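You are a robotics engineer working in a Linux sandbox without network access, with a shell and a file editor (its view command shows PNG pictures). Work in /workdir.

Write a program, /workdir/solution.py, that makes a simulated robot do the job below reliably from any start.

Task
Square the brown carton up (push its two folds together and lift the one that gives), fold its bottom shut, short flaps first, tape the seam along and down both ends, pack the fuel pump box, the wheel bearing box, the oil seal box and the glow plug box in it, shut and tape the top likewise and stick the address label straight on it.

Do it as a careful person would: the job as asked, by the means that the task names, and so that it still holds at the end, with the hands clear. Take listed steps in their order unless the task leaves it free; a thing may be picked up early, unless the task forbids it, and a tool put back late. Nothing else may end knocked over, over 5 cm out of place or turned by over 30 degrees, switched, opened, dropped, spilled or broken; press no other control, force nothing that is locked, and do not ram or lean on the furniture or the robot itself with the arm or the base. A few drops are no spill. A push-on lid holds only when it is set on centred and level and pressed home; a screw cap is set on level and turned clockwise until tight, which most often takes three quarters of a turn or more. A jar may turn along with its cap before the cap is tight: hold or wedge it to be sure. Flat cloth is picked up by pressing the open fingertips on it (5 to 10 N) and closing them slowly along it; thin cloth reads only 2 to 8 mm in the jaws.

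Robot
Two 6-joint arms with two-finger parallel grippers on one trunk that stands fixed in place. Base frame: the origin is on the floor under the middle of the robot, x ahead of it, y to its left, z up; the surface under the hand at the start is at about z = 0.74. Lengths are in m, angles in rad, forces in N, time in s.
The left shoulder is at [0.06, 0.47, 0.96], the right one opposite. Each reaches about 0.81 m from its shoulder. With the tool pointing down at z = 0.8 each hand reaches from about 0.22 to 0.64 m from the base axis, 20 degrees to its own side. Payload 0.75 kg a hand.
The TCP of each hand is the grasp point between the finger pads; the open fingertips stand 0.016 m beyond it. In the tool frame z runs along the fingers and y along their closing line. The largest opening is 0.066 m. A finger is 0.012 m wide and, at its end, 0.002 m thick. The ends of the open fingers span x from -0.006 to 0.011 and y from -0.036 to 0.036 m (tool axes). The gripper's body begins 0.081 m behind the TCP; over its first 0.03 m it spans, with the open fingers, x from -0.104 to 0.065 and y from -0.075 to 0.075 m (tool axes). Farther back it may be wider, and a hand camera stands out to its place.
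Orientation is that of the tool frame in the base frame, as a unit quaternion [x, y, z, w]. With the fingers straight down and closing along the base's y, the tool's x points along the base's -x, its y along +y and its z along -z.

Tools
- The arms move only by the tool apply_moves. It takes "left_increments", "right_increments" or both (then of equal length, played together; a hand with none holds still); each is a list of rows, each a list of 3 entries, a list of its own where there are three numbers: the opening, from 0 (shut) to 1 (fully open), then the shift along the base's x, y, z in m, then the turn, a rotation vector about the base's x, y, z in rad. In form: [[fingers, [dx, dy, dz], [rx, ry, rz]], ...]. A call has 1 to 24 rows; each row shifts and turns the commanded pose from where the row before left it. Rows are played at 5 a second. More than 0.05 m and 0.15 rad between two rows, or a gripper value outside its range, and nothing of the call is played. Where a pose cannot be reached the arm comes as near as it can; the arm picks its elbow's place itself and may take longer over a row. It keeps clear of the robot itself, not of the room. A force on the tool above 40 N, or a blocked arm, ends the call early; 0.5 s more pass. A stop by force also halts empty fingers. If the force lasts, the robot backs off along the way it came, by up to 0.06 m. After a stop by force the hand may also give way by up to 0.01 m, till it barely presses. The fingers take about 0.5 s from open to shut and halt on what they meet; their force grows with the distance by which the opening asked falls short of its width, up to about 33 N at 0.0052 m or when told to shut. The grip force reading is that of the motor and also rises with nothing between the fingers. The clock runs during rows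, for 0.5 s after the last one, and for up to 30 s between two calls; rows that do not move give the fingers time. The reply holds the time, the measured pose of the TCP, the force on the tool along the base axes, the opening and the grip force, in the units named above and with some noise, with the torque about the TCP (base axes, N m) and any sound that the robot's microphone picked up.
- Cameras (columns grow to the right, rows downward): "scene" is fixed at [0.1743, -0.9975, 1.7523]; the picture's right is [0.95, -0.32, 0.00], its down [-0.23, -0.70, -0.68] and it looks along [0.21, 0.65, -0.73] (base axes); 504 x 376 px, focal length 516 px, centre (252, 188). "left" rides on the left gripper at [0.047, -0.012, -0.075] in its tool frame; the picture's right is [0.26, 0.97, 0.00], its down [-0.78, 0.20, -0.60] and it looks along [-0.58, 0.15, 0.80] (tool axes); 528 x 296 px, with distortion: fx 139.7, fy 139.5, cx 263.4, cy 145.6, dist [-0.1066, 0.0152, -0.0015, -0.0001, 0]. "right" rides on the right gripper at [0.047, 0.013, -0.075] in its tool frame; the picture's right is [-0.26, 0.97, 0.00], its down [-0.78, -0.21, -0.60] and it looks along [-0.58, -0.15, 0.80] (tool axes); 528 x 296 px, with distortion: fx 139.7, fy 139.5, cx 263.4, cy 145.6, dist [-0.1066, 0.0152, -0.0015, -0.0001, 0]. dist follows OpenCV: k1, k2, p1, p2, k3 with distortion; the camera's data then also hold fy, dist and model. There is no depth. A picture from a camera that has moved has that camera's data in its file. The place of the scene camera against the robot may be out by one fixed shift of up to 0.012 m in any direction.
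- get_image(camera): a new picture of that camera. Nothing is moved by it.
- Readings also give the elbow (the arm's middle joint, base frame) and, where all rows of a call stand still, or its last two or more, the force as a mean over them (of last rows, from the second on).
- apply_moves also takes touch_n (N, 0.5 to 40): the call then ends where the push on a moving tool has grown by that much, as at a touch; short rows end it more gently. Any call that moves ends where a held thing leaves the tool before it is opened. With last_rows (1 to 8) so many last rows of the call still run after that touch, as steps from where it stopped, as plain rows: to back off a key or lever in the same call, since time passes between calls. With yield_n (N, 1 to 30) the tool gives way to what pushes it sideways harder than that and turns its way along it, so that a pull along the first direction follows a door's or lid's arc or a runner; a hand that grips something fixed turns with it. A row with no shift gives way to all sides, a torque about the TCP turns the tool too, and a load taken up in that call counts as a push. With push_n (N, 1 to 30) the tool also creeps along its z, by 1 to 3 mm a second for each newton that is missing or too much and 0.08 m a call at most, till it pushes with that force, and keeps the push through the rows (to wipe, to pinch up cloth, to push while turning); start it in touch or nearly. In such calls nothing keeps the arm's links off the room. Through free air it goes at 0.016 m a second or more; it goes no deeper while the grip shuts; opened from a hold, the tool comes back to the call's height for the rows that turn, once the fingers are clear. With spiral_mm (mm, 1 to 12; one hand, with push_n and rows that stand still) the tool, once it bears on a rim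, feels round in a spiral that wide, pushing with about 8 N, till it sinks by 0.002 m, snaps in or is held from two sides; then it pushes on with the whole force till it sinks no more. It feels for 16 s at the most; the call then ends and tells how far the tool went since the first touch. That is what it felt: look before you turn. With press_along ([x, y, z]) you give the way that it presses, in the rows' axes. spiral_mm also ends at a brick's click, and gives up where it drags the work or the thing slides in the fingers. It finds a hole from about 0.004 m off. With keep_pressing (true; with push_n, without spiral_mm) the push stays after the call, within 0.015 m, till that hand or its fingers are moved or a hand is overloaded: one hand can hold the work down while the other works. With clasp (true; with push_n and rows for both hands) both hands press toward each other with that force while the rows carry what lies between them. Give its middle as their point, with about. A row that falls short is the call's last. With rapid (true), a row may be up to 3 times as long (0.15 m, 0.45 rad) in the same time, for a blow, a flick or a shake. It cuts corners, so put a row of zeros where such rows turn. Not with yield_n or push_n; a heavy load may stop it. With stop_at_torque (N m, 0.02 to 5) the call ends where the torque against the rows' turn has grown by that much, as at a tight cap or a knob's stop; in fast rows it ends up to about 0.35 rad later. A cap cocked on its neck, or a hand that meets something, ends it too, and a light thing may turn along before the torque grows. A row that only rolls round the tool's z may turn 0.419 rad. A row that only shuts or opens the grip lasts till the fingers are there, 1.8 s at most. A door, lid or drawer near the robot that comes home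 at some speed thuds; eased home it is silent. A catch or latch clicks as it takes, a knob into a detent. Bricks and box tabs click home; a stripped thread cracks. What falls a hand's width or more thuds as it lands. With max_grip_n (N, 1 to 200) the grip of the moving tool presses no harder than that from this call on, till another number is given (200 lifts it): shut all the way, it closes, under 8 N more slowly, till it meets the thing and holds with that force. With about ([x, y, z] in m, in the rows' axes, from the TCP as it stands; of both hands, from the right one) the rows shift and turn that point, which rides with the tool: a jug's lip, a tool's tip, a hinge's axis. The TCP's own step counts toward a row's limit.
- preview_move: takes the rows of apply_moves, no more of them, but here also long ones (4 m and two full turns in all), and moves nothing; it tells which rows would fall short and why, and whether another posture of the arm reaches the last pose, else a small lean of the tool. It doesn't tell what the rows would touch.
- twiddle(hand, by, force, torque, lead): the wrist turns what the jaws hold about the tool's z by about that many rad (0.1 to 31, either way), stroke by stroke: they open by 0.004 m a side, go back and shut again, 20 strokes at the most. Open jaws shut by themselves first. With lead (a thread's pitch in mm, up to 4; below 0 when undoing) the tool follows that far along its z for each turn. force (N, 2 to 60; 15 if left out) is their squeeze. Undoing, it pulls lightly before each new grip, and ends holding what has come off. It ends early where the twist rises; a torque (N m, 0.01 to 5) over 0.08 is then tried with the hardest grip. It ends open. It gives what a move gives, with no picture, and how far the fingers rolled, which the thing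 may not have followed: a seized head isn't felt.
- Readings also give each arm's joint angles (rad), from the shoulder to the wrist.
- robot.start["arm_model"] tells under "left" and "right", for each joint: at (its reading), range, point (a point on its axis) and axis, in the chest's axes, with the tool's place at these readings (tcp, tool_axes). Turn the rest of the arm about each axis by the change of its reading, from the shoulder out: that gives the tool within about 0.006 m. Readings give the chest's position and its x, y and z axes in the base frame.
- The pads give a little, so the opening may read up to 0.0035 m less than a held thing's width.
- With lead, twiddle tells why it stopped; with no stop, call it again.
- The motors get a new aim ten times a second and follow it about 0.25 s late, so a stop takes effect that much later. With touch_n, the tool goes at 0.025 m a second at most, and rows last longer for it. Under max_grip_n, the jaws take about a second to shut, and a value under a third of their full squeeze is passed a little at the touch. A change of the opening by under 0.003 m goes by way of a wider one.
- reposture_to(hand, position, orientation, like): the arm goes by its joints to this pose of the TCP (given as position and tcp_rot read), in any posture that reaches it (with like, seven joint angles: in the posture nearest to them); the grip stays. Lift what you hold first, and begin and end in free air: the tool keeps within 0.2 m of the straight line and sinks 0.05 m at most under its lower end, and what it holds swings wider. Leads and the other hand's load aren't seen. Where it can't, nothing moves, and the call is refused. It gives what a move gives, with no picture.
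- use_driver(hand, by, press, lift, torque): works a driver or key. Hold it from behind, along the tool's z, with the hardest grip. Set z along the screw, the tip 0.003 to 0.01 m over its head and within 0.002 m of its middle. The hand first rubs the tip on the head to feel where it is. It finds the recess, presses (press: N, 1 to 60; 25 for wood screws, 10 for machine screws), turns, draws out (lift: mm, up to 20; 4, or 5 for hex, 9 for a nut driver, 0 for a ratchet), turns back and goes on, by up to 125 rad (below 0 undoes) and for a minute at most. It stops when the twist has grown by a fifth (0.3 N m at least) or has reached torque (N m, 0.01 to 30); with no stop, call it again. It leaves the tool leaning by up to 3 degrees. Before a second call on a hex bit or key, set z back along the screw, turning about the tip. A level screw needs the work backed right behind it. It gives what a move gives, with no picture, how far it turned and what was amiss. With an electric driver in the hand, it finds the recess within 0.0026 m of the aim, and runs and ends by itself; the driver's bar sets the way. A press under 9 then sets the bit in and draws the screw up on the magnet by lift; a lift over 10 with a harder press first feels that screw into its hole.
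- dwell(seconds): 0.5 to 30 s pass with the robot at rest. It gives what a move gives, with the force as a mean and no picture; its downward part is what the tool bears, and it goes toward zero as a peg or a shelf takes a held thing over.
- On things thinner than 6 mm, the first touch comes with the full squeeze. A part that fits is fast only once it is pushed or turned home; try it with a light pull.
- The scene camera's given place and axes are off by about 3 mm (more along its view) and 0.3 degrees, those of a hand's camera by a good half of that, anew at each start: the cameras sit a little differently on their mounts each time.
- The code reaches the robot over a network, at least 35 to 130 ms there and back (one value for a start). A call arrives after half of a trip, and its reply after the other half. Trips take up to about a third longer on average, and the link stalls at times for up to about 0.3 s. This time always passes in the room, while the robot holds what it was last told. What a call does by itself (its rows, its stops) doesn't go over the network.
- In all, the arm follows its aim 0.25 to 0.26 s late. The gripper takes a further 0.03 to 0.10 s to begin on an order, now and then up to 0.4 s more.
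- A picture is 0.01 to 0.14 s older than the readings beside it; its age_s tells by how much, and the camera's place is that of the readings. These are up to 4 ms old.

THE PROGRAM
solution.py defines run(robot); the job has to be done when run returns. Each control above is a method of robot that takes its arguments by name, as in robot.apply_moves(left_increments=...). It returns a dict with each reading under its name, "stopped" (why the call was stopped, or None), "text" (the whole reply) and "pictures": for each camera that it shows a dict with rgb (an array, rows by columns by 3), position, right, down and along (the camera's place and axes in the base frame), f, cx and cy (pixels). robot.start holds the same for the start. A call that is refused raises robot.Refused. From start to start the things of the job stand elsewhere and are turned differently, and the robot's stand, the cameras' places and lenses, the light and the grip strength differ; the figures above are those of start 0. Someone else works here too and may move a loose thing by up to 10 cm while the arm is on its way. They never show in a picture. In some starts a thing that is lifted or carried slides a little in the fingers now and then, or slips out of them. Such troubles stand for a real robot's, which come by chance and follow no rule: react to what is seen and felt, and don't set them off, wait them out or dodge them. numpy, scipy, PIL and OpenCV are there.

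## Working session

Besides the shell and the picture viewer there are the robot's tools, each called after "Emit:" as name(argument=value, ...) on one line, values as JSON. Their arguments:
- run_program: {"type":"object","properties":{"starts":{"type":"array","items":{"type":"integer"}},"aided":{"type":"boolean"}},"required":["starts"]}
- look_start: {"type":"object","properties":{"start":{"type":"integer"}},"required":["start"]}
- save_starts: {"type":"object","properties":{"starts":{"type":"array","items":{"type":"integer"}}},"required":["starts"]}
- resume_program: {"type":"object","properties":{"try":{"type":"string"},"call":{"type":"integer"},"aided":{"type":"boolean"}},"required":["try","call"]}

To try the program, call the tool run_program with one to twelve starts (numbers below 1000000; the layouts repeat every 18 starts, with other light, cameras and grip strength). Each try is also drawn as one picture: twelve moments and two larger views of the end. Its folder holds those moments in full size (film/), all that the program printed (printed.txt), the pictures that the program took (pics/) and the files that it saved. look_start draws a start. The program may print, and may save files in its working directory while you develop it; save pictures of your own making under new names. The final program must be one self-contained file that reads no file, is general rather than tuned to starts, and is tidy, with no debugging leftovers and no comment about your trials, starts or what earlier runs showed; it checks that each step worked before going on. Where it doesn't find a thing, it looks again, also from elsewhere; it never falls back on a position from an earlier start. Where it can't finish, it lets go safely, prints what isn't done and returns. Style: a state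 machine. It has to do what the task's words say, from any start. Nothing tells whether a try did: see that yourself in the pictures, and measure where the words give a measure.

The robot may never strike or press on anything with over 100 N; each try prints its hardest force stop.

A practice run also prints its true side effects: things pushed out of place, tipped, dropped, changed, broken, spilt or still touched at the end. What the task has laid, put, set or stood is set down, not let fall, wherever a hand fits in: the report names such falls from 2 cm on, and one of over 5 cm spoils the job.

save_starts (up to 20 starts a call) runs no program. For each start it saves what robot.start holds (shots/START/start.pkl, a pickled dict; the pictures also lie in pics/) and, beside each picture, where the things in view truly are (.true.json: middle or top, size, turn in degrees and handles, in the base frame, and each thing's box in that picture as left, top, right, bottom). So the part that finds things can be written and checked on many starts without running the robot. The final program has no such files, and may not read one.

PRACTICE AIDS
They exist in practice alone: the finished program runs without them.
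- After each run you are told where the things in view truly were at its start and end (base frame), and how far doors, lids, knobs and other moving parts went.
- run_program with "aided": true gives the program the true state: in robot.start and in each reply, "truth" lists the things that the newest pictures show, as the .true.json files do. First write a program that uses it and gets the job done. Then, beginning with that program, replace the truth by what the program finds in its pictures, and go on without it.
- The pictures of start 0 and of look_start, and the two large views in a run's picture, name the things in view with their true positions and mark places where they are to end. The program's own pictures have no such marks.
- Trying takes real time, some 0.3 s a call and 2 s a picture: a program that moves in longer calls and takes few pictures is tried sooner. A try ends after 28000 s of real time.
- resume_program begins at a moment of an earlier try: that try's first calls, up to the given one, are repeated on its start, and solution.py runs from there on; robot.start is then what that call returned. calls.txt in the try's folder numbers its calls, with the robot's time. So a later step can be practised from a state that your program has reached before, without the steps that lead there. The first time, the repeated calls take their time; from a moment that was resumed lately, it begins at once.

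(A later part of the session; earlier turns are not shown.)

View /workdir/v/a.png

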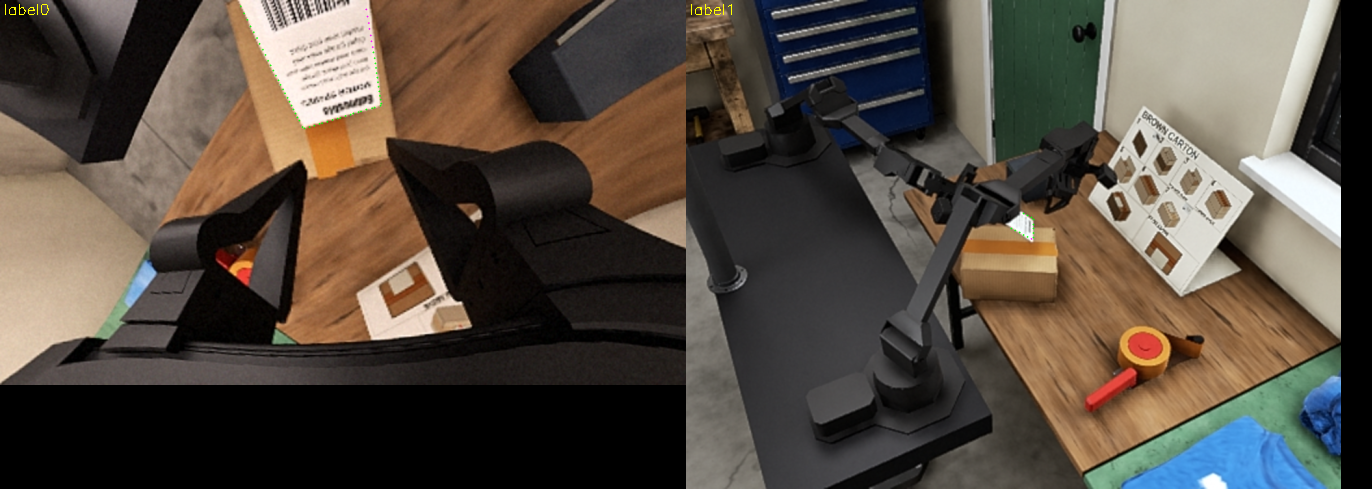

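```bash
cd /workdir; wc -l src/*.py; cat src/60_job.py; cat dev/x3.py; cat dev/mk2.sh; ls dev
```

```text
  118 src/10_geometry.py
   82 src/20_kinematics.py
  247 src/30_vision.py
  383 src/40_things.py
  314 src/50_motion.py
  148 src/60_job.py
  166 src/61_square.py
   84 src/62_fold.py
  165 src/63_tape.py
   90 src/64_turn.py
  117 src/65_pack.py
   98 src/66_label.py
 2012 total
# ---------------------------------------------------------------- the job

def tip_at(point, tool):
    """The frame that has the middle of the fingertips at a point."""
    return pose(point - tool[:, 2] * FINGERTIP, tool)


def lower_tip_at(point, tool, opening):
    """The frame that has the lower one of the open fingertips at a point."""
    return tip_at(point + tool[:, 1] * np.sign(tool[2, 1]) * opening * OPENING / 2, tool)


def raised(frame, height):
    return shifted(frame, Z * height)


def carton_axes(turn, rise):
    """The carton's axes with its length along an azimuth and its UPPER flaps raised out of the level."""
    return yawed(turn) @ spin(X * rad(90 - rise))


def into_flap(carton, slant):
    """Tool axes for a pinch on an UPPER long flap, from the carton's axes."""
    along, across, up = carton.T
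    return facing(pointing(-up * np.cos(rad(slant)) - along * np.sin(rad(slant)), across), -along)


SURVEY = {"right": [((0.38, -0.50, 0.98), (0, 0, 0)), ((0.44, -0.42, 0.93), (-40, 15, 0))],
          "left": [((0.38, 0.16, 0.98), (0, 0, 0)), ((0.30, 0.22, 0.92), (-20, 30, 0)),
                   ((0.38, 0.02, 0.94), (-60, 40, 0)), ((0.36, 0.0, 1.0), (-70, 45, -90)),
                   ((0.40, 0.08, 0.92), (-90, 0, 0))],
          "right again": [((0.40, -0.22, 1.02), (0, 0, 0)), ((0.38, -0.04, 0.93), (30, 10, 0)),
                          ((0.34, -0.14, 0.94), (60, 45, 0)), ((0.42, -0.28, 0.98), (150, 15, 0)),
                          ((0.30, -0.32, 0.94), (20, 35, 0))]}
LOOKOUTS = {"left": np.array([(0.38, 0.22, 0.97), (0.36, 0.03, 1.0), (0.52, 0.2, 1.0)]),
            "right": np.array([(0.36, -0.48, 0.98), (0.52, -0.4, 1.02), (0.4, -0.2, 1.04)])}
HOOK = vec(0.012, -0.1258, 0)          # where, on the flat carton, a finger first meets its rim
SHOWN = pose((0.31, -0.2, 1.07), into_flap(carton_axes(-135, 50), 25))
COURSE = 150                           # the azimuth of the carton's length while it is worked on
ROLLER = 0.012                         # the radius of the tape gun's roller
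PACKING = 10                           # the hand's tilt toward the end of the carton that it fills
CREASING = 3                           # seconds for which a flap is held bent
UNSEEN = [(pose((0.5, 0, 0.77)), vec(0.7, 1.6, 0.1)), (pose((0.72, -0.2, 0.87)), vec(0.3, 0.8, 0.28))]


class Job:
    """The state machine. Each state is a method that does a step, checks it and names the next."""

    def __init__(self, robot):
        self.rig = Rig(robot, self.obstacles)
        self.left, self.right = self.rig.arms
        self.flat, self.gun, self.leaflet = FlatCarton("brown carton"), Gun("tape gun"), Leaflet("leaflet")
        self.feeder, self.boxes = Feeder("address label"), [Box(name) for name in BOXES]
        self.things = [self.flat, self.gun, self.leaflet, self.feeder, *self.boxes]
        self.carton, self.upright, self.in_hand, self.packed = None, False, set(), []

    def standing(self):
        """Everything that stands about and is not in a hand."""
        things = [thing for thing in self.things if thing.found] + [self.carton] * bool(self.carton)
        return [thing for thing in things if thing not in self.in_hand]

    def obstacles(self):
        return [block for thing in self.standing() for block in thing.blocks()] or UNSEEN

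    def park(self, arm):
        """Takes an arm aside, to where it least hides the middle of the bench from the scene camera."""
        def hiding(frame):
            q, merit = arm.posture_for([frame])
            balls = body(arm.side, q, OPENING) if merit > 1 else np.array([[*self.eye, 1.0]])
            lines = np.linspace(self.eye, np.column_stack([patch(0.3, 0.5, (0.42, -0.1)), np.full(16, 0.82)]), 40)
            return (norm(lines[:, :, None] - balls[:, :3], axis=3) < balls[:, 3] + 0.02).any((0, 2)).sum()

        side = -SIDES[arm.side]
        places = [(0.36, 0.27, 1.03), (0.33, 0.45, 1.03), (0.3, 0.62, 1.03), (0.45, 0.35, 1.08)]
        frames = [pose((x, y * side, z), leaning(azimuth(vec(x, y * side, 0) - SHOULDERS[arm.side]), 10))
                  for x, y, z in places]
        if min(norm(place(frame) - place(arm.aim)) for frame in frames) > 0.01:
            arm.travel(min(frames, key=hiding))

    def look(self, *cameras):
        return [self.rig.shot(camera) for camera in cameras]

    def room(self, *ignored):
        """A function that gives for points how far they are from the things on the bench."""
        return distance_to([block for thing in self.standing() if thing not in ignored for block in thing.blocks()])

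    def find_again(self, thing, *cameras):
        """Looks where a thing is now, from elsewhere too if need be; tells how far it is from where it was."""
        before, shots = thing.x.copy(), self.look(*cameras)
        others = [other for other in self.standing() if other is not thing]
        if not locate(thing, shots, others, before, 0.13):
            self.search(thing, shots)
            return np.inf
        thing.x[2] = before[2] + wrap(thing.x[2] - before[2], thing.symmetry)
        return norm(thing.x[:2] - before[:2])

    def still_there(self, thing, *cameras):
        """Looks at a thing till two looks agree; tells whether it has stayed near where it was."""
        before = thing.x.copy()
        for _ in range(6):
            change = self.find_again(thing, *cameras)
            if change < 0.002 or change == np.inf:
                break
        return change < 0.002 and norm(thing.x[:2] - before[:2]) < 0.012 and abs(thing.x[2] - before[2]) < 12

    def search(self, thing, shots):
        """Looks all over the bench with the hands that are free."""
        others = [other for other in self.standing() if other is not thing]
        for arm in (arm for arm in self.rig.arms if not arm.loads and not len(arm.cargo)):
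            for where in LOOKOUTS[arm.side]:
                arm.travel(pose(where, leaning(azimuth(where - SHOULDERS[arm.side]), 10)))
                shots = shots[-3:] + self.look(arm.side)
                if locate(thing, shots, others):
                    self.park(arm)
                    return
            self.park(arm)
        if not locate(thing, shots + self.look("scene"), others):
            raise Trouble(f"the {thing.name} is not in sight")

    def follow(self, shots, shift=0.008, turn=2.5, corner=0.0, flaps=0.0):
        """Lays the carton's model on new pictures; the numbers tell how far it may be out."""
        carton = self.carton
        free = (vec(1, 0.3, 0.8), vec(0.4, 1, 0.4)) if carton.hanging else (FLAT, Z)
        carton.put(carton.frame())
        carton.believe(np.r_[free[0] * shift, free[1] * turn, corner, np.broadcast_to(flaps, 4), np.zeros(4)])
        others = [thing for thing in self.standing() if thing is not carton]
        fit([carton], shots, [carton], (14, 8), others)
        carton.quality = fit([carton], shots, [carton] + [shot.play for shot in shots if shot.side], (), others).quality()

    def survey(self):
        rig, start = self.rig, self.rig.robot.start["pictures"]
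        self.eye = np.array(start["scene"]["position"])
        shots = [rig.shot("scene", start["scene"])]
        for name, views in SURVEY.items():
            arm = getattr(self, name.split()[0])
            arm.reposture(arm.aim_q)
            for where, how in views:
                arm.travel(pose(where, leaning(*how)))
                shots.append(rig.shot(arm.side))
            if name != "right":
                self.park(arm)
        shots.append(rig.shot("scene"))
        calibrate(rig, self.things, shots)
        self.edge = bench_edge([shots[0], shots[-1]])
        for arm in rig.arms:
            arm.aim_q = arm.q
        return "lay_out"

def run(robot): steps(robot,verbose=(),stop=())
#!/bin/bash
# mk2.sh exp.py [try call]
cd /workdir; cat src/[0-9]*.py dev/harness.py dev/$1 > solution.py; python3 -m py_compile solution.py
if [ -n "$2" ]; then echo "$2 $3" > dev/resume.txt; else rm -f dev/resume.txt; fi
a1.py
ana.py
cam.py
dry.py
dry2.py
dry3.py
dryall.sh
drypatch.py
e1.py
e2.py
e3.py
e4.py
e5.py
e6.py
e7.py
e8.py
f1.py
f2.py
f3.py
g1.py
g2.py
g3.py
g4.py
g5.py
g6.py
g7.py
harness.py
kin.py
last.sh
layouts.py
lib0.py
lib1.py
mk.sh
mk2.sh
off.py
offl.py
pnp.py
resume.txt
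s1.py
s2.py
s3.py
show.sh
shown.sh
sub.py
t1.py
tile.py
unwrap.py
vbox.py
vis0.py
world.pkl
x1.py
x2.py
x3.py
```

```bash
cd /workdir; cat src/50_motion.py
```

```text
# ---------------------------------------------------------------- moving

STIFFNESS = vec(115, 240, 240, 75, 150, 30)          # N m / rad
FRICTION = rad(vec(0.27, 0.62, 0.45, 0.22, 0.25, 0.25))
UNBORNE = (4.9, 4.0, 3.0)                            # weight that sags elbow, wrist and tool
STAND = (pose((-0.11, 0, 0.6)), vec(0.56, 1.4, 0.47))


class Trouble(Exception):
    """A step did not work."""


class Arm:
    """One arm, in true coordinates: its readings corrected by the calibration."""

    def __init__(self, rig, side):
        self.rig, self.side = rig, side
        self.offsets = Unknown(np.zeros(6), rad(vec(1.2, 0.6, 0.6, 2.5, 1.8, 1.8)))
        self.trend, self.trim, self.friction = np.zeros(6), np.zeros(6), FRICTION
        self.grip = 1.0
        self.cargo = np.zeros((0, 4))                # balls that cover what is held, tool axes
        self.loads = {}                              # name: (force on the hand, point in tool axes)

    def read(self, reply):
        self.read_q = np.delete(reply[self.side + "_joint angles"], 2)
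        self.width = reply[self.side + "_gripper_width"]
        self.force, self.torque = (np.array(reply[self.side + name]) for name in ("_contact_force", "_torque"))

    def rest(self):
        """Takes the place where the arm is as its aim."""
        self.aim_q, self.command = self.q, forward(self.side, self.read_q)

    @property
    def q(self):
        return self.read_q + self.offsets.x

    @property
    def frame(self):
        return forward(self.side, self.q)

    @property
    def aim(self):
        return forward(self.side, self.aim_q)

    def take(self, points, radius):
        """Notes that the hand now carries something that balls round these points cover."""
        self.cargo = np.column_stack([apply(inv(self.frame), points), np.full(len(points), radius)])

    def release(self, opening):
        self.cargo, self.loads = self.cargo[:0], {}
        self.fingers(opening)

    def balls(self, q):
        held = np.column_stack([apply(forward(self.side, q), self.cargo[:, :3]), self.cargo[:, 3]])
        return np.vstack([body(self.side, q, self.width), held])

    def order(self, q):
        """The command under which the soft joints come to rest at these angles."""
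        self.trend = np.clip(self.trend + (q - self.aim_q) / rad(0.25), -1, 1)
        self.aim_q = q
        tool, points, lines = chain(self.side, q)
        forces = [(-Z * weight, point, joints)
                  for weight, point, joints in zip(UNBORNE, (points[2], points[3], place(tool)), (2, 3, 6))]
        forces += [(force, apply(tool, point), 6) for force, point in self.loads.values()]
        torque = sum((lines * np.cross(point - points, force)).sum(1) * (np.arange(6) < joints)
                     for force, point, joints in forces)
        return forward(self.side, q - self.offsets.x - torque / STIFFNESS + self.friction * self.trend + self.trim)

    def move(self, *frames, speed=0.1):
        self.rig.move({self: frames}, speed)

    def shift(self, shift, speed=0.1):
        self.move(shifted(self.aim, shift), speed=speed)

    def fingers(self, opening):
        self.grip = opening
        self.rig.play({self: [self.aim_q] * 2})

    def settle(self, along=None, tolerance=0.0012):
        """Trims the command till the arm is where it is meant to be, or so along one free direction."""
        for _ in range(4):
            shift, swing = difference(self.frame, self.aim)
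            if along is not None:
                shift, swing = along * (shift @ along), np.zeros(3)
            if norm(shift) < tolerance and norm(swing) < 0.015:
                return
            _, points, lines = chain(self.side, self.q)
            rates = np.vstack([np.cross(lines, place(self.frame) - points).T, lines.T * 0.1])
            error = np.linalg.solve(rates.T @ rates + 1e-4 * np.eye(6), rates.T @ np.r_[shift, swing * 0.1])
            error = np.clip(0.85 * error, -0.02, 0.02)
            self.trend = np.where(error * self.trend < -rad(0.12), -self.trend * 0.6, self.trend)
            friction = np.clip(self.friction + 0.4 * error * self.trend, 0.5 * FRICTION, 1.6 * FRICTION)
            self.trim += error - (friction - self.friction) * self.trend
            self.friction = friction
            self.rig.play({self: [self.aim_q]})

    def feel(self, direction, limit, force=4.0, step=0.003):
        """Steps on till something pushes back; tells whether it did."""
        self.shift(direction * step)
        free = min(-self.force @ direction, 3.0)
        for _ in range(int(limit / step)):
            if -self.force @ direction > free + force:
                return True
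            self.shift(direction * step)
        return False

    def touch(self, direction, limit, what, force=4.0):
        if not self.feel(direction, limit, force):
            raise Trouble(f"the {self.side} hand did not meet {what}")

    def press(self, force, point=None, aim=None):
        """From now on the hand pushes with this force where it is aimed, with its fingertips or another point."""
        self.rig.send({self: self.pressing(force, point, aim)})

    def pressing(self, force, point=None, aim=None):
        """The commands that build up a push."""
        before, tips = self.loads.get("press", (np.zeros(3), Z * FINGERTIP))
        goal = self.aim_q if aim is None else posture_near(self.side, aim, self.aim_q)
        frames = []
        for push, q in list(zip(np.linspace(before, -force, 4), np.linspace(self.aim_q, goal, 4)))[1:]:
            self.loads["press"] = (push, tips if point is None else point)
            frames.append(self.order(q))
        return frames

    def let_up(self, shift):
        """Ends a push and moves away."""
        if "press" in self.loads:
            self.press(np.zeros(3))
            del self.loads["press"]
        self.shift(shift)

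    def posture_for(self, frames, wrist=0):
        """The best posture in which to begin straight moves through the frames, and its merit.

        wrist: the side to which the wrist has to bend, if that matters; a load keeps it on its side."""
        wrist = wrist or self.aim_q[4] * len(self.cargo)

        def merit(q):
            flip = q[4] * self.aim_q[4] < 0
            room = leeway_along(self.side, q, frames[1:]) if q[4] * wrist >= 0 else -1
            return room if room < 0.03 else 1 + min(room, 0.3) - 0.01 * np.abs(q - self.aim_q).sum() - 0.05 * flip

        return max(((q, merit(q)) for q in postures(self.side, frames[0])), key=lambda c: c[1], default=(None, -1))

    def gap_to_stand(self, frame):
        balls = body(self.side, posture_near(self.side, frame, self.aim_q), self.grip * OPENING)
        return (distance_to([STAND])(balls[:, :3]) - balls[:, 3]).min()

    def choose(self, plans):
        """Of several lists of frames, the one that the arm reaches best with room round its hand."""
        gaps = self.surroundings()

        def merit(frames):
            q, merit = self.posture_for(frames)
            if merit < 1:
                return merit - 9
            gap = min(gaps(posture_near(self.side, frame, q))[0][:BULK].min() for frame in frames)
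            return merit + 20 * min(gap, 0.02)

        return max(plans, key=merit)

    def ease(self):
        """A function that rates, up to 1, how well the hand can come down to a frame."""
        gaps = self.surroundings()

        def rating(frame):
            found = [postures(self.side, step)[:1] for step in (frame, raised(frame, 0.07))]
            free = min(leeway(q[0]) if q and q[0][4] > 0 else 0.0 for q in found) / 0.3
            if free < 0.2:
                return 0.0
            gap = gaps(found[0][0])[0]
            return min(free, gap[:BULK].min() / 0.025, gap[BULK:].min() / 0.008, 1.0)

        return rating

    def travel(self, *frames, wrist=0):
        """Goes round all obstacles to the first frame, ready to pass through the others."""
        goal, merit = self.posture_for(frames, wrist)
        if merit < 0.03:
            raise Trouble(f"the {self.side} arm does not reach {place(frames[0]).round(2)}")
        self.trim, self.friction = np.zeros(6), FRICTION
        pace = 0.6 if len(self.cargo) else 1.0
        for q in self.route(self.aim_q, goal):
            shift = norm(place(forward(self.side, q)) - place(self.aim))
            count = int(max(shift / 0.035, np.abs(q - self.aim_q).max() / 0.11) / pace) + 2
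            line = np.linspace(self.aim_q, q, count)
            while len(line) > 1:
                bent = np.abs(line[:, 4]) > 0.13                 # a straight wrist is passed by the joints
                if bent[0] and bent[1]:
                    count = np.cumprod(bent).sum()
                    self.rig.play({self: line[1:count]})
                else:
                    count = min(np.cumprod(~bent[1:]).sum() + 2, 10, len(line))
                    self.reposture(line[count - 1])
                line = line[count - 1:]

    def reposture(self, q):
        self.command = self.order(q)
        try:
            self.rig.read(self.rig.robot.reposture_to(
                hand=self.side, position=place(self.command).tolist(),
                orientation=Rotation.from_matrix(axes(self.command)).as_quat().tolist(),
                like=np.insert(q - self.offsets.x, 2, 0).tolist()))
        except self.rig.robot.Refused as refusal:
            self.rest()
            raise Trouble(f"the {self.side} arm cannot change its posture: {refusal}") from refusal

    def surroundings(self):
        """A function that gives, for a posture, the gap round each ball of the arm."""
        distance = distance_to([STAND] + self.rig.obstacles())
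        other = self.rig.left if self is self.rig.right else self.rig.right
        theirs = other.balls(other.q)

        def gaps(q):
            places, radii = np.hsplit(self.balls(q), [3])
            arm = (norm(places[:, None] - theirs[:, :3], axis=2) - theirs[:, 3]).min(1) - 0.01
            return np.min([distance(places), arm, places[:, 2] - BENCH], 0) - radii[:, 0], places

        return gaps

    def route(self, start, goal):
        """Postures between which straight moves of the joints keep clear of everything."""
        gaps = self.surroundings()
        ends = [gaps(start), gaps(goal)]

        def clear(q):
            gap, places = gaps(q)
            needed = np.min([np.minimum(g.min() + 0.2 * norm(places - p, axis=1), g + 0.02) for g, p in ends], 0)
            return (gap > np.minimum(needed, 0.035) - 0.004).all()

        def joined(a, b):
            line = np.linspace(a, b, int((np.abs(b - a) * vec(50, 50, 40, 15, 20, 12)).max()) + 3)
            return all(clear(q) for q in line[np.argsort(np.arange(len(line)) % 6, kind="stable")])

        def length(*path):
            return norm(np.diff(path, axis=0) * vec(3, 3, 2, 1, 1, 0.6), axis=1).sum()

        if joined(start, goal):
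            return [goal]
        random, pools = np.random.default_rng(0), ([start], [goal])
        for spread in (0.15, 0.25, 0.35, 0.5, 0.7, 0.9):
            for pool, a, b in zip(pools, (start, goal), (goal, start)):
                for _ in range(40):
                    q = a + (b - a) * random.random() ** 2 * 0.7
                    q += (random.normal(size=6) * vec(0.7, 0.7, 0.7, 1, 1, 1) - vec(0, 0.6, 0.3, 0, 0, 0)) * spread
                    if leeway(q) > 0.13 and q[4] * a[4] > 0 and joined(a, q):
                        pool.append(q)
            pairs = sorted(((a, b) for a in pools[0] for b in pools[1]), key=lambda p: length(start, *p, goal))
            for a, b in pairs[:100] + pairs[100::len(pairs) // 150 + 1]:
                if joined(a, b):
                    return [q for q in (a, b) if q is not start and q is not goal] + [goal]
        raise Trouble(f"no free way for the {self.side} arm")


class Rig:
    """The robot: two arms and three cameras."""

    def __init__(self, robot, obstacles):
        self.robot, self.obstacles = robot, obstacles
        self.left, self.right = self.arms = Arm(self, "left"), Arm(self, "right")
        self.mounts = {"scene": Unknown(np.zeros(6), vec(0.007, 0.007, 0.008, 0.005, 0.005, 0.005)),
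                       "left": Unknown(np.zeros(6), vec(0.0012, 0.0012, 0.002, 0.003, 0.003, 0.003)),
                       "right": Unknown(np.zeros(6), vec(0.0012, 0.0012, 0.002, 0.003, 0.003, 0.003))}
        self.sounds = []
        self.read(robot.start)
        for arm in self.arms:
            arm.rest()

    def read(self, reply):
        for arm in self.arms:
            arm.read(reply)
        self.sounds += re.findall(r"\w+", " ".join(re.findall(r"heard: (.*)", reply["text"])))

    def shot(self, camera, picture=None):
        picture = picture or self.robot.get_image(camera=camera)["pictures"][camera]
        balls = np.vstack([body(arm.side, arm.q, arm.width) for arm in self.arms])
        return Shot(picture, self.mounts[camera], balls, getattr(self, camera, None))

    def move(self, paths, speed=0.1):
        """Straight moves through frames; the hands pass their frames in step."""
        joints = {arm: [arm.aim_q] for arm in paths}
        for frames in zip(*paths.values()):
            lasts = [forward(arm.side, joints[arm][-1]) for arm in paths]
            count = max(len(between(a, b, speed / 5, min(speed, 0.12))) for a, b in zip(lasts, frames))
            for arm, last, frame in zip(paths, lasts, frames):
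                shift, swing = difference(last, frame)
                for share in np.arange(1, count + 1) / count:
                    step = pose(place(last) + shift * share, spin(swing * share) @ axes(last))
                    q = posture_near(arm.side, step, joints[arm][-1])
                    if q is None or (q < LIMITS[0]).any() or (q > LIMITS[1]).any():
                        raise Trouble(f"the {arm.side} arm does not reach {place(step).round(2)}")
                    joints[arm].append(q)
        self.play({arm: line[1:] for arm, line in joints.items()})

    def play(self, joints):
        self.send({arm: [arm.order(q) for q in line] for arm, line in joints.items()})

    def send(self, commands):
        rows = {arm.side + "_increments": [] for arm in commands}
        for frames in zip(*commands.values()):
            steps = [difference(arm.command, frame) for arm, frame in zip(commands, frames)]
            count = int(max(max(norm(shift) / 0.049, norm(swing) / 0.148) for shift, swing in steps)) + 1
            for arm, frame, (shift, swing), line in zip(commands, frames, steps, rows.values()):
                line += [[float(arm.grip), (shift / count).tolist(), (swing / count).tolist()]] * count
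                arm.command = frame
        for first in range(0, len(line), 24):
            reply = self.robot.apply_moves(**{name: line[first:first + 24] for name, line in rows.items()})
            self.read(reply)
            if reply["stopped"] or "out of reach" in reply["text"]:
                for arm in commands:
                    arm.rest()
                raise Trouble(f"a move was cut short: {reply['stopped'] or 'out of reach'}")
```

```bash
cd /workdir; cat src/61_square.py src/62_fold.py
```

```text
    # -------- squaring the carton up

    def lay_out(self):
        """Drags the flat carton, if need be, to where the right hand has room at its near rim."""
        flat, arm, room = self.flat, self.right, self.room(self.flat)
        rim = level(border(*flat.parts[0][1][:2], count=25), 0.004)

        def after(change):
            return pose(place(flat.frame()) + vec(*change[:2], 0), yawed(flat.x[2] + change[2]))

        def cost(change):
            frame = after(change)
            cramped = (2 * max(max(0.325, self.edge + 0.025) - apply(frame, HOOK)[0], 0)
                       + max(norm((apply(frame, (-0.135, -0.06, 0)) - SHOULDERS["left"]) * FLAT) - 0.72, 0))
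            crowded = max(0.006 - room(apply(frame, rim)).min(), 0) if any(change) else 0
            return norm(change[:2]) + 0.002 * abs(change[2]) + 0.05 * any(change) + 8 * cramped + 80 * crowded

        for _ in range(3):
            change = min(product(np.arange(-12, 25) * 0.005, np.arange(-4, 5) * 0.01, np.arange(-4, 5) * 3), key=cost)
            if not any(change):
                break
            grip = pose(Z * (0.0125 + FINGERTIP), leaning(90, 0))
            arm.grip = 1.0
            arm.travel(raised(flat.frame() @ grip, 0.1), flat.frame() @ grip, after(change) @ grip)
            if self.find_again(flat, "right", "scene") > 0.012:
                continue
            arm.move(raised(flat.frame() @ grip, 0.01))
            arm.touch(-Z, 0.025, "the flat carton")
            arm.press(-Z * 4 + unit(vec(*change[:2], 1e-9)) * FLAT * 3)
            arm.move(raised(after(change) @ grip, place(arm.aim)[2] - place(after(change) @ grip)[2]), speed=0.05)
            arm.let_up(Z * 0.14)
            flat.x += change
            self.find_again(flat, "right", "scene")
        return "take_flap"

    def take_flap(self):
        """The left hand holds the flat carton down; the right one works a finger under its upper long flap."""
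        flat, left, right = self.flat, self.left, self.right

        def hook(*where):
            """The lower fingertip at a place by the rim, the hand as flat as the robot's stand allows."""
            frames = [lower_tip_at(apply(flat.frame(), HOOK + where), into_flap(carton_axes(flat.x[2], rise), 25), 0.45)
                      for rise in range(40, 60, 2)]
            return next((frame for frame in frames if right.gap_to_stand(frame) > 0), frames[-1])

        def tip():
            return min((apply(inv(flat.frame()) @ right.frame, (0, k * right.width / 2, FINGERTIP)) - HOOK
                        for k in (1, -1)), key=lambda point: point[2])

        def hold(x, y, toward, tilt):
            frame = tip_at(apply(flat.frame(), (x, y, 0.008)), leaning(toward, tilt))
            return [raised(frame, 0.1), raised(frame, -0.01)]

        above, below = left.choose([hold(x, y, toward, tilt) for x, y in product((-0.075, -0.135), (0, -0.06))
                                    for toward, tilt in product((-45, -65, -85), (25, 35, 45, 55))])
        left.grip, right.grip = 1.0, 0.45
        left.travel(above, below)
        right.travel(raised(hook(0, -0.009, 0), 0.09), hook(0, -0.009, 0), hook(0.06, 0.02, 0.01), wrist=-1)
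        if self.find_again(flat, "left", "right", "scene") > 0.015:
            return "lay_out"
        self.rig.move({left: [raised(below, 0.022)], right: [raised(hook(0, -0.009, 0), 0.01)]})
        left.touch(-Z, 0.03, "the flat carton")
        left.press(-Z * 10)
        right.settle()
        right.touch(-Z, 0.025, "the bench")
        floor = tip()[2]
        right.move(raised(hook(0, -0.009, 0), floor + 0.001))
        right.touch(flat.frame()[:3, 1], 0.035, "the carton's rim", force=3)
        rim = tip()[1]
        right.move(hook(0, rim + 0.008, floor + 0.007), speed=0.02)
        right.settle(Z)
        right.move(hook(-0.012, rim + 0.016, floor + 0.007), hook(0.062, rim + 0.028, floor + 0.008), speed=0.03)
        right.grip = 0.0
        right.move(hook(0.062, rim + 0.012, floor + 0.014), speed=0.04)
        right.fingers(0.0)
        if right.width < 0.0008:
            raise Trouble("the right hand missed the flap")
        left.let_up(Z * 0.12)
        self.park(left)
        return "lift"

    def lift(self):
        right = self.right
        along, grip = self.flat.frame()[:3, 0], place(right.aim)
        rise = deg(np.arccos(abs(right.aim[2, 1])))
        flat = turned(self.flat.frame(), spin(along * rad(8 - rise)), grip)
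        right.take(apply(flat, level(patch(0.367, 0.25, count=6), 0.005)), 0.03)
        self.flat.found = False
        right.move(shifted(right.aim, vec(0.005, 0, 0.04)),
                   shifted(turned(right.aim, spin(along * rad(rise - 26)), grip), vec(0.005, 0, 0.15)), speed=0.07)
        if not 0.0008 < right.width < 0.0048:
            raise Trouble("the right hand does not hold one flap alone")
        right.travel(SHOWN)
        self.carton = Carton(right.frame @ pose(axes=into_flap(np.eye(3), 25).T) @ pose((0.006, 0, 0.003)), 6)
        self.carton.flaps[UPPER, RIGHT] = -8.5
        return "square_up"

    def square_up(self):
        """With a long wall's flap in each hand, pushes the folds together till the carton stays square."""
        carton, left, right = self.carton, self.left, self.right

        def pinch(back, aside=0.0):
            tool = into_flap(axes(carton.frame()) @ spin(X * rad(10)), -35)
            return pose(carton.flap_point(LEFT, FLAP, 0.055) - tool[:, 2] * back + carton.frame()[:3, 1] * aside, tool)

        left.grip, shots = 0.38, self.look("right", "scene")
        views = [pinch(0.09, -0.07), pinch(0.07, 0.06), pinch(0.06)]
        left.travel(*views, pinch(0))
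        for view in views:
            left.move(view)
            shots += self.look("left")
        self.follow(shots, shift=0.007, turn=6, corner=0.8, flaps=vec(0, 0, 2.5, 0))
        left.move(pinch(0.022))
        left.settle()
        left.move(pinch(-0.006), speed=0.04)
        left.fingers(0.0)
        if not 0.0008 < left.width < 0.0042:
            raise Trouble("the left hand did not get hold of the lower flap")
        start, frame, corner = {left: left.aim, right: right.aim}, axes(carton.frame()), carton.x[6]
        hold = inv(right.frame) @ carton.frame() @ carton.anchor()

        def shear(angles):
            shifts = [frame @ (heading(angle) - heading(corner)) * WIDTH for angle in angles]
            self.rig.move({left: [shifted(start[left], -shift * 0.3) for shift in shifts],
                           right: [shifted(start[right], shift * 0.7) for shift in shifts]}, speed=0.07)

        shear(np.linspace(corner, 142, 18)[1:])
        self.rig.robot.dwell(seconds=CREASING)
        shear(np.linspace(142, 92, 8)[1:])
        left.fingers(0.35)
        self.rig.move({left: [shifted(left.aim, -left.aim[:3, 2] * 0.03)], right: [shifted(right.aim, -frame[:, 2] * 0.03)]})
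        carton.base, carton.x[:7] = right.frame @ hold, (0, 0, 0, 0, 0, 0, 89)
        self.follow(self.look("left", "right", "scene"), shift=0.006, turn=3, corner=5, flaps=vec(2, 0, 4, 0))
        self.park(left)
        return "stand_up"

    def workplace(self):
        """The middle of the carton while it is worked on: on the bench, with room round it and for the gun."""
        room = self.room(self.carton)
        walls = level(border(LENGTH, WIDTH, count=8), BENCH + 0.02) @ yawed(COURSE).T
        roll = heading(COURSE) * -0.2 + Z * (BENCH + 0.1)

        def cost(middle):
            return (norm(middle - vec(0.39, -0.2, 0)) + 6 * max(self.edge + 0.115 - middle[0], 0)
                    + 3 * max(0.06 - room(walls + middle).min(), 0) + 4 * max(0.075 - room([roll + middle])[0], 0))

        return min(level(patch(0.1, 0.1, (0.385, -0.21), 20), 0), key=cost)

    def stand_up(self):
        """Stands the carton on its top flaps."""
        carton, arm = self.carton, self.right
        goal = pose(self.workplace() + Z * (BENCH + HINGES[LEFT] + FLAP), yawed(COURSE + (90 - carton.x[6]) * 0.5))
        for height in (0.09, 0.018):
            hold = inv(arm.frame) @ carton.frame()
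            arm.move(raised(goal, height) @ inv(hold))
            carton.put(arm.frame @ hold)
            self.follow(self.look("right", "left", "scene"), shift=0.006, turn=3, corner=2, flaps=vec(0, 0, 3, 0))
        arm.move(raised(goal, 0.004) @ inv(inv(arm.frame) @ carton.frame()), speed=0.04)
        arm.touch(-Z, 0.025, "the bench", force=3)
        arm.release(0.45)
        arm.shift(-arm.aim[:3, 2] * 0.07)
        carton.hanging = False
        carton.put(goal)
        self.follow(self.look("right", "left", "scene"), corner=2, flaps=vec(0, 0, 3, 0))
        return "fold_short"

    # -------- folding the flaps

    def rake(self, wall, along, *rest):
        """Folds a flap with the sloping back of a finger, which presses the carton down as well.

        rest: the fingertip's way on from there, as distance inward, height and the hand's tilt."""
        carton, arm, out = self.carton, self.right, self.carton.walls()[2][wall]
        angles = rad(np.linspace(carton.flaps[UPPER, wall], 53, 5))
        way = [(FLAP * np.sin(a) - 0.018, FLAP * np.cos(a) - 0.016, 30) for a in angles]
        way = [np.add(way[0], (-0.004, 0.05, 0)), np.add(way[0], (-0.004, 0.012, 0)), *way, *rest]
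        frames = arm.choose([[tip_at(carton.near(wall, inward, height, along), leaning(azimuth(out), tilt, roll))
                              @ pose(X * -0.015) for inward, height, tilt in way] for roll in (90, -90)])
        arm.grip = 0.0
        arm.travel(*frames)
        arm.move(frames[1])
        arm.settle()
        return frames[2:]

    def fold_short(self):
        for wall in (FAR, NEAR):
            self.right.move(*self.rake(wall, 0, (0.053, 0.013, 30), (0.054, -0.002, 30), (0.046, -0.018, 30)), speed=0.05)
            self.right.settle(Z)
            self.rig.robot.dwell(seconds=CREASING)
            self.right.shift(Z * 0.146 - self.carton.walls()[2][wall] * 0.008)
            self.carton.flaps[UPPER, wall] = 66
            self.follow(self.look("right", "scene"), corner=1.5, flaps=np.eye(4)[wall] * 7 + 1)
        return "fold_long"

    def on_rim(self, *angles):
        """Frames in which the back of the left hand's lower finger lies on the LEFT flap's rim."""
        def frame(angle):
            tool = leaning(azimuth(self.carton.frame()[:3, 1]) + 25, np.interp(angle, (45, 90), (88, 63)), 90)
            tool = facing(tool, X)
            return pose(self.carton.flap_point(LEFT, FLAP, 0.076, angle), tool) @ pose(Y * 0.008 * np.sign(tool[2, 1]))

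        return [frame(angle) for angle in angles]

    def fold_long(self):
        """The right hand holds both short flaps down from between them while the left one folds a long flap."""
        carton, left, right = self.carton, self.left, self.right
        course, across, _ = axes(carton.frame()).T
        tool = facing(pointing(course * 0.49 - across * 0.035 - Z, course), across)
        hold = tip_at(carton.near(LEFT, 0.084, -0.019, 0.0265), tool)
        arc = self.on_rim(*np.linspace(carton.flaps[UPPER, LEFT], 45, 5), 60, 75, 88)
        left.grip, right.grip = 0.0, 1.0
        right.travel(raised(hold, 0.13), hold)
        left.travel(raised(arc[0], 0.025), *arc)
        right.move(raised(hold, 0.045))
        right.settle()
        right.move(hold, speed=0.04)
        right.settle(Z)
        left.move(raised(arc[0], 0.006))
        left.settle()
        left.move(arc[0])
        left.press(across * 1.5 - Z * 7)
        left.move(*arc[1:5], speed=0.04)
        right.move(raised(hold, 0.02), shifted(hold, across * 0.02 + Z * 0.06), shifted(hold, across * 0.02 + Z * 0.14))
        left.press(-Z * 7)
        left.move(*arc[5:], speed=0.05)
        left.press(-Z * 12)
        carton.flaps[UPPER] = 90, 90, carton.flaps[UPPER, RIGHT], 90
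        self.follow(self.look("right", "left", "scene"), corner=1.5, flaps=vec(2, 0, 2, 0))
        return "shut"

    def shut(self):
        """The right hand folds the other long flap; then a finger of the left one lies across the seam."""
        carton, left, right = self.carton, self.left, self.right
        way, arc = self.rake(RIGHT, 0.04, (0.047, 0.016, 20), (0.047, 0.002, 8)), self.on_rim(45, 60, 75, 90)
        right.move(way[0])
        right.press(-Z * 4)
        right.move(*way[1:-2], speed=0.05)
        left.press(np.zeros(3))
        left.move(*arc[2::-1], speed=0.05)
        right.move(*way[-2:], speed=0.05)
        right.press(-Z * 9)
        left.move(arc[1], speed=0.05)
        left.press(-Z * 5)
        left.move(*arc[2:], speed=0.05)
        left.press(-Z * 14)
        right.let_up(Z * 0.12)
        carton.flaps[UPPER] = 90
        self.follow(self.look("right", "left", "scene"), corner=1.5, flaps=2)
        return "take_gun"
```

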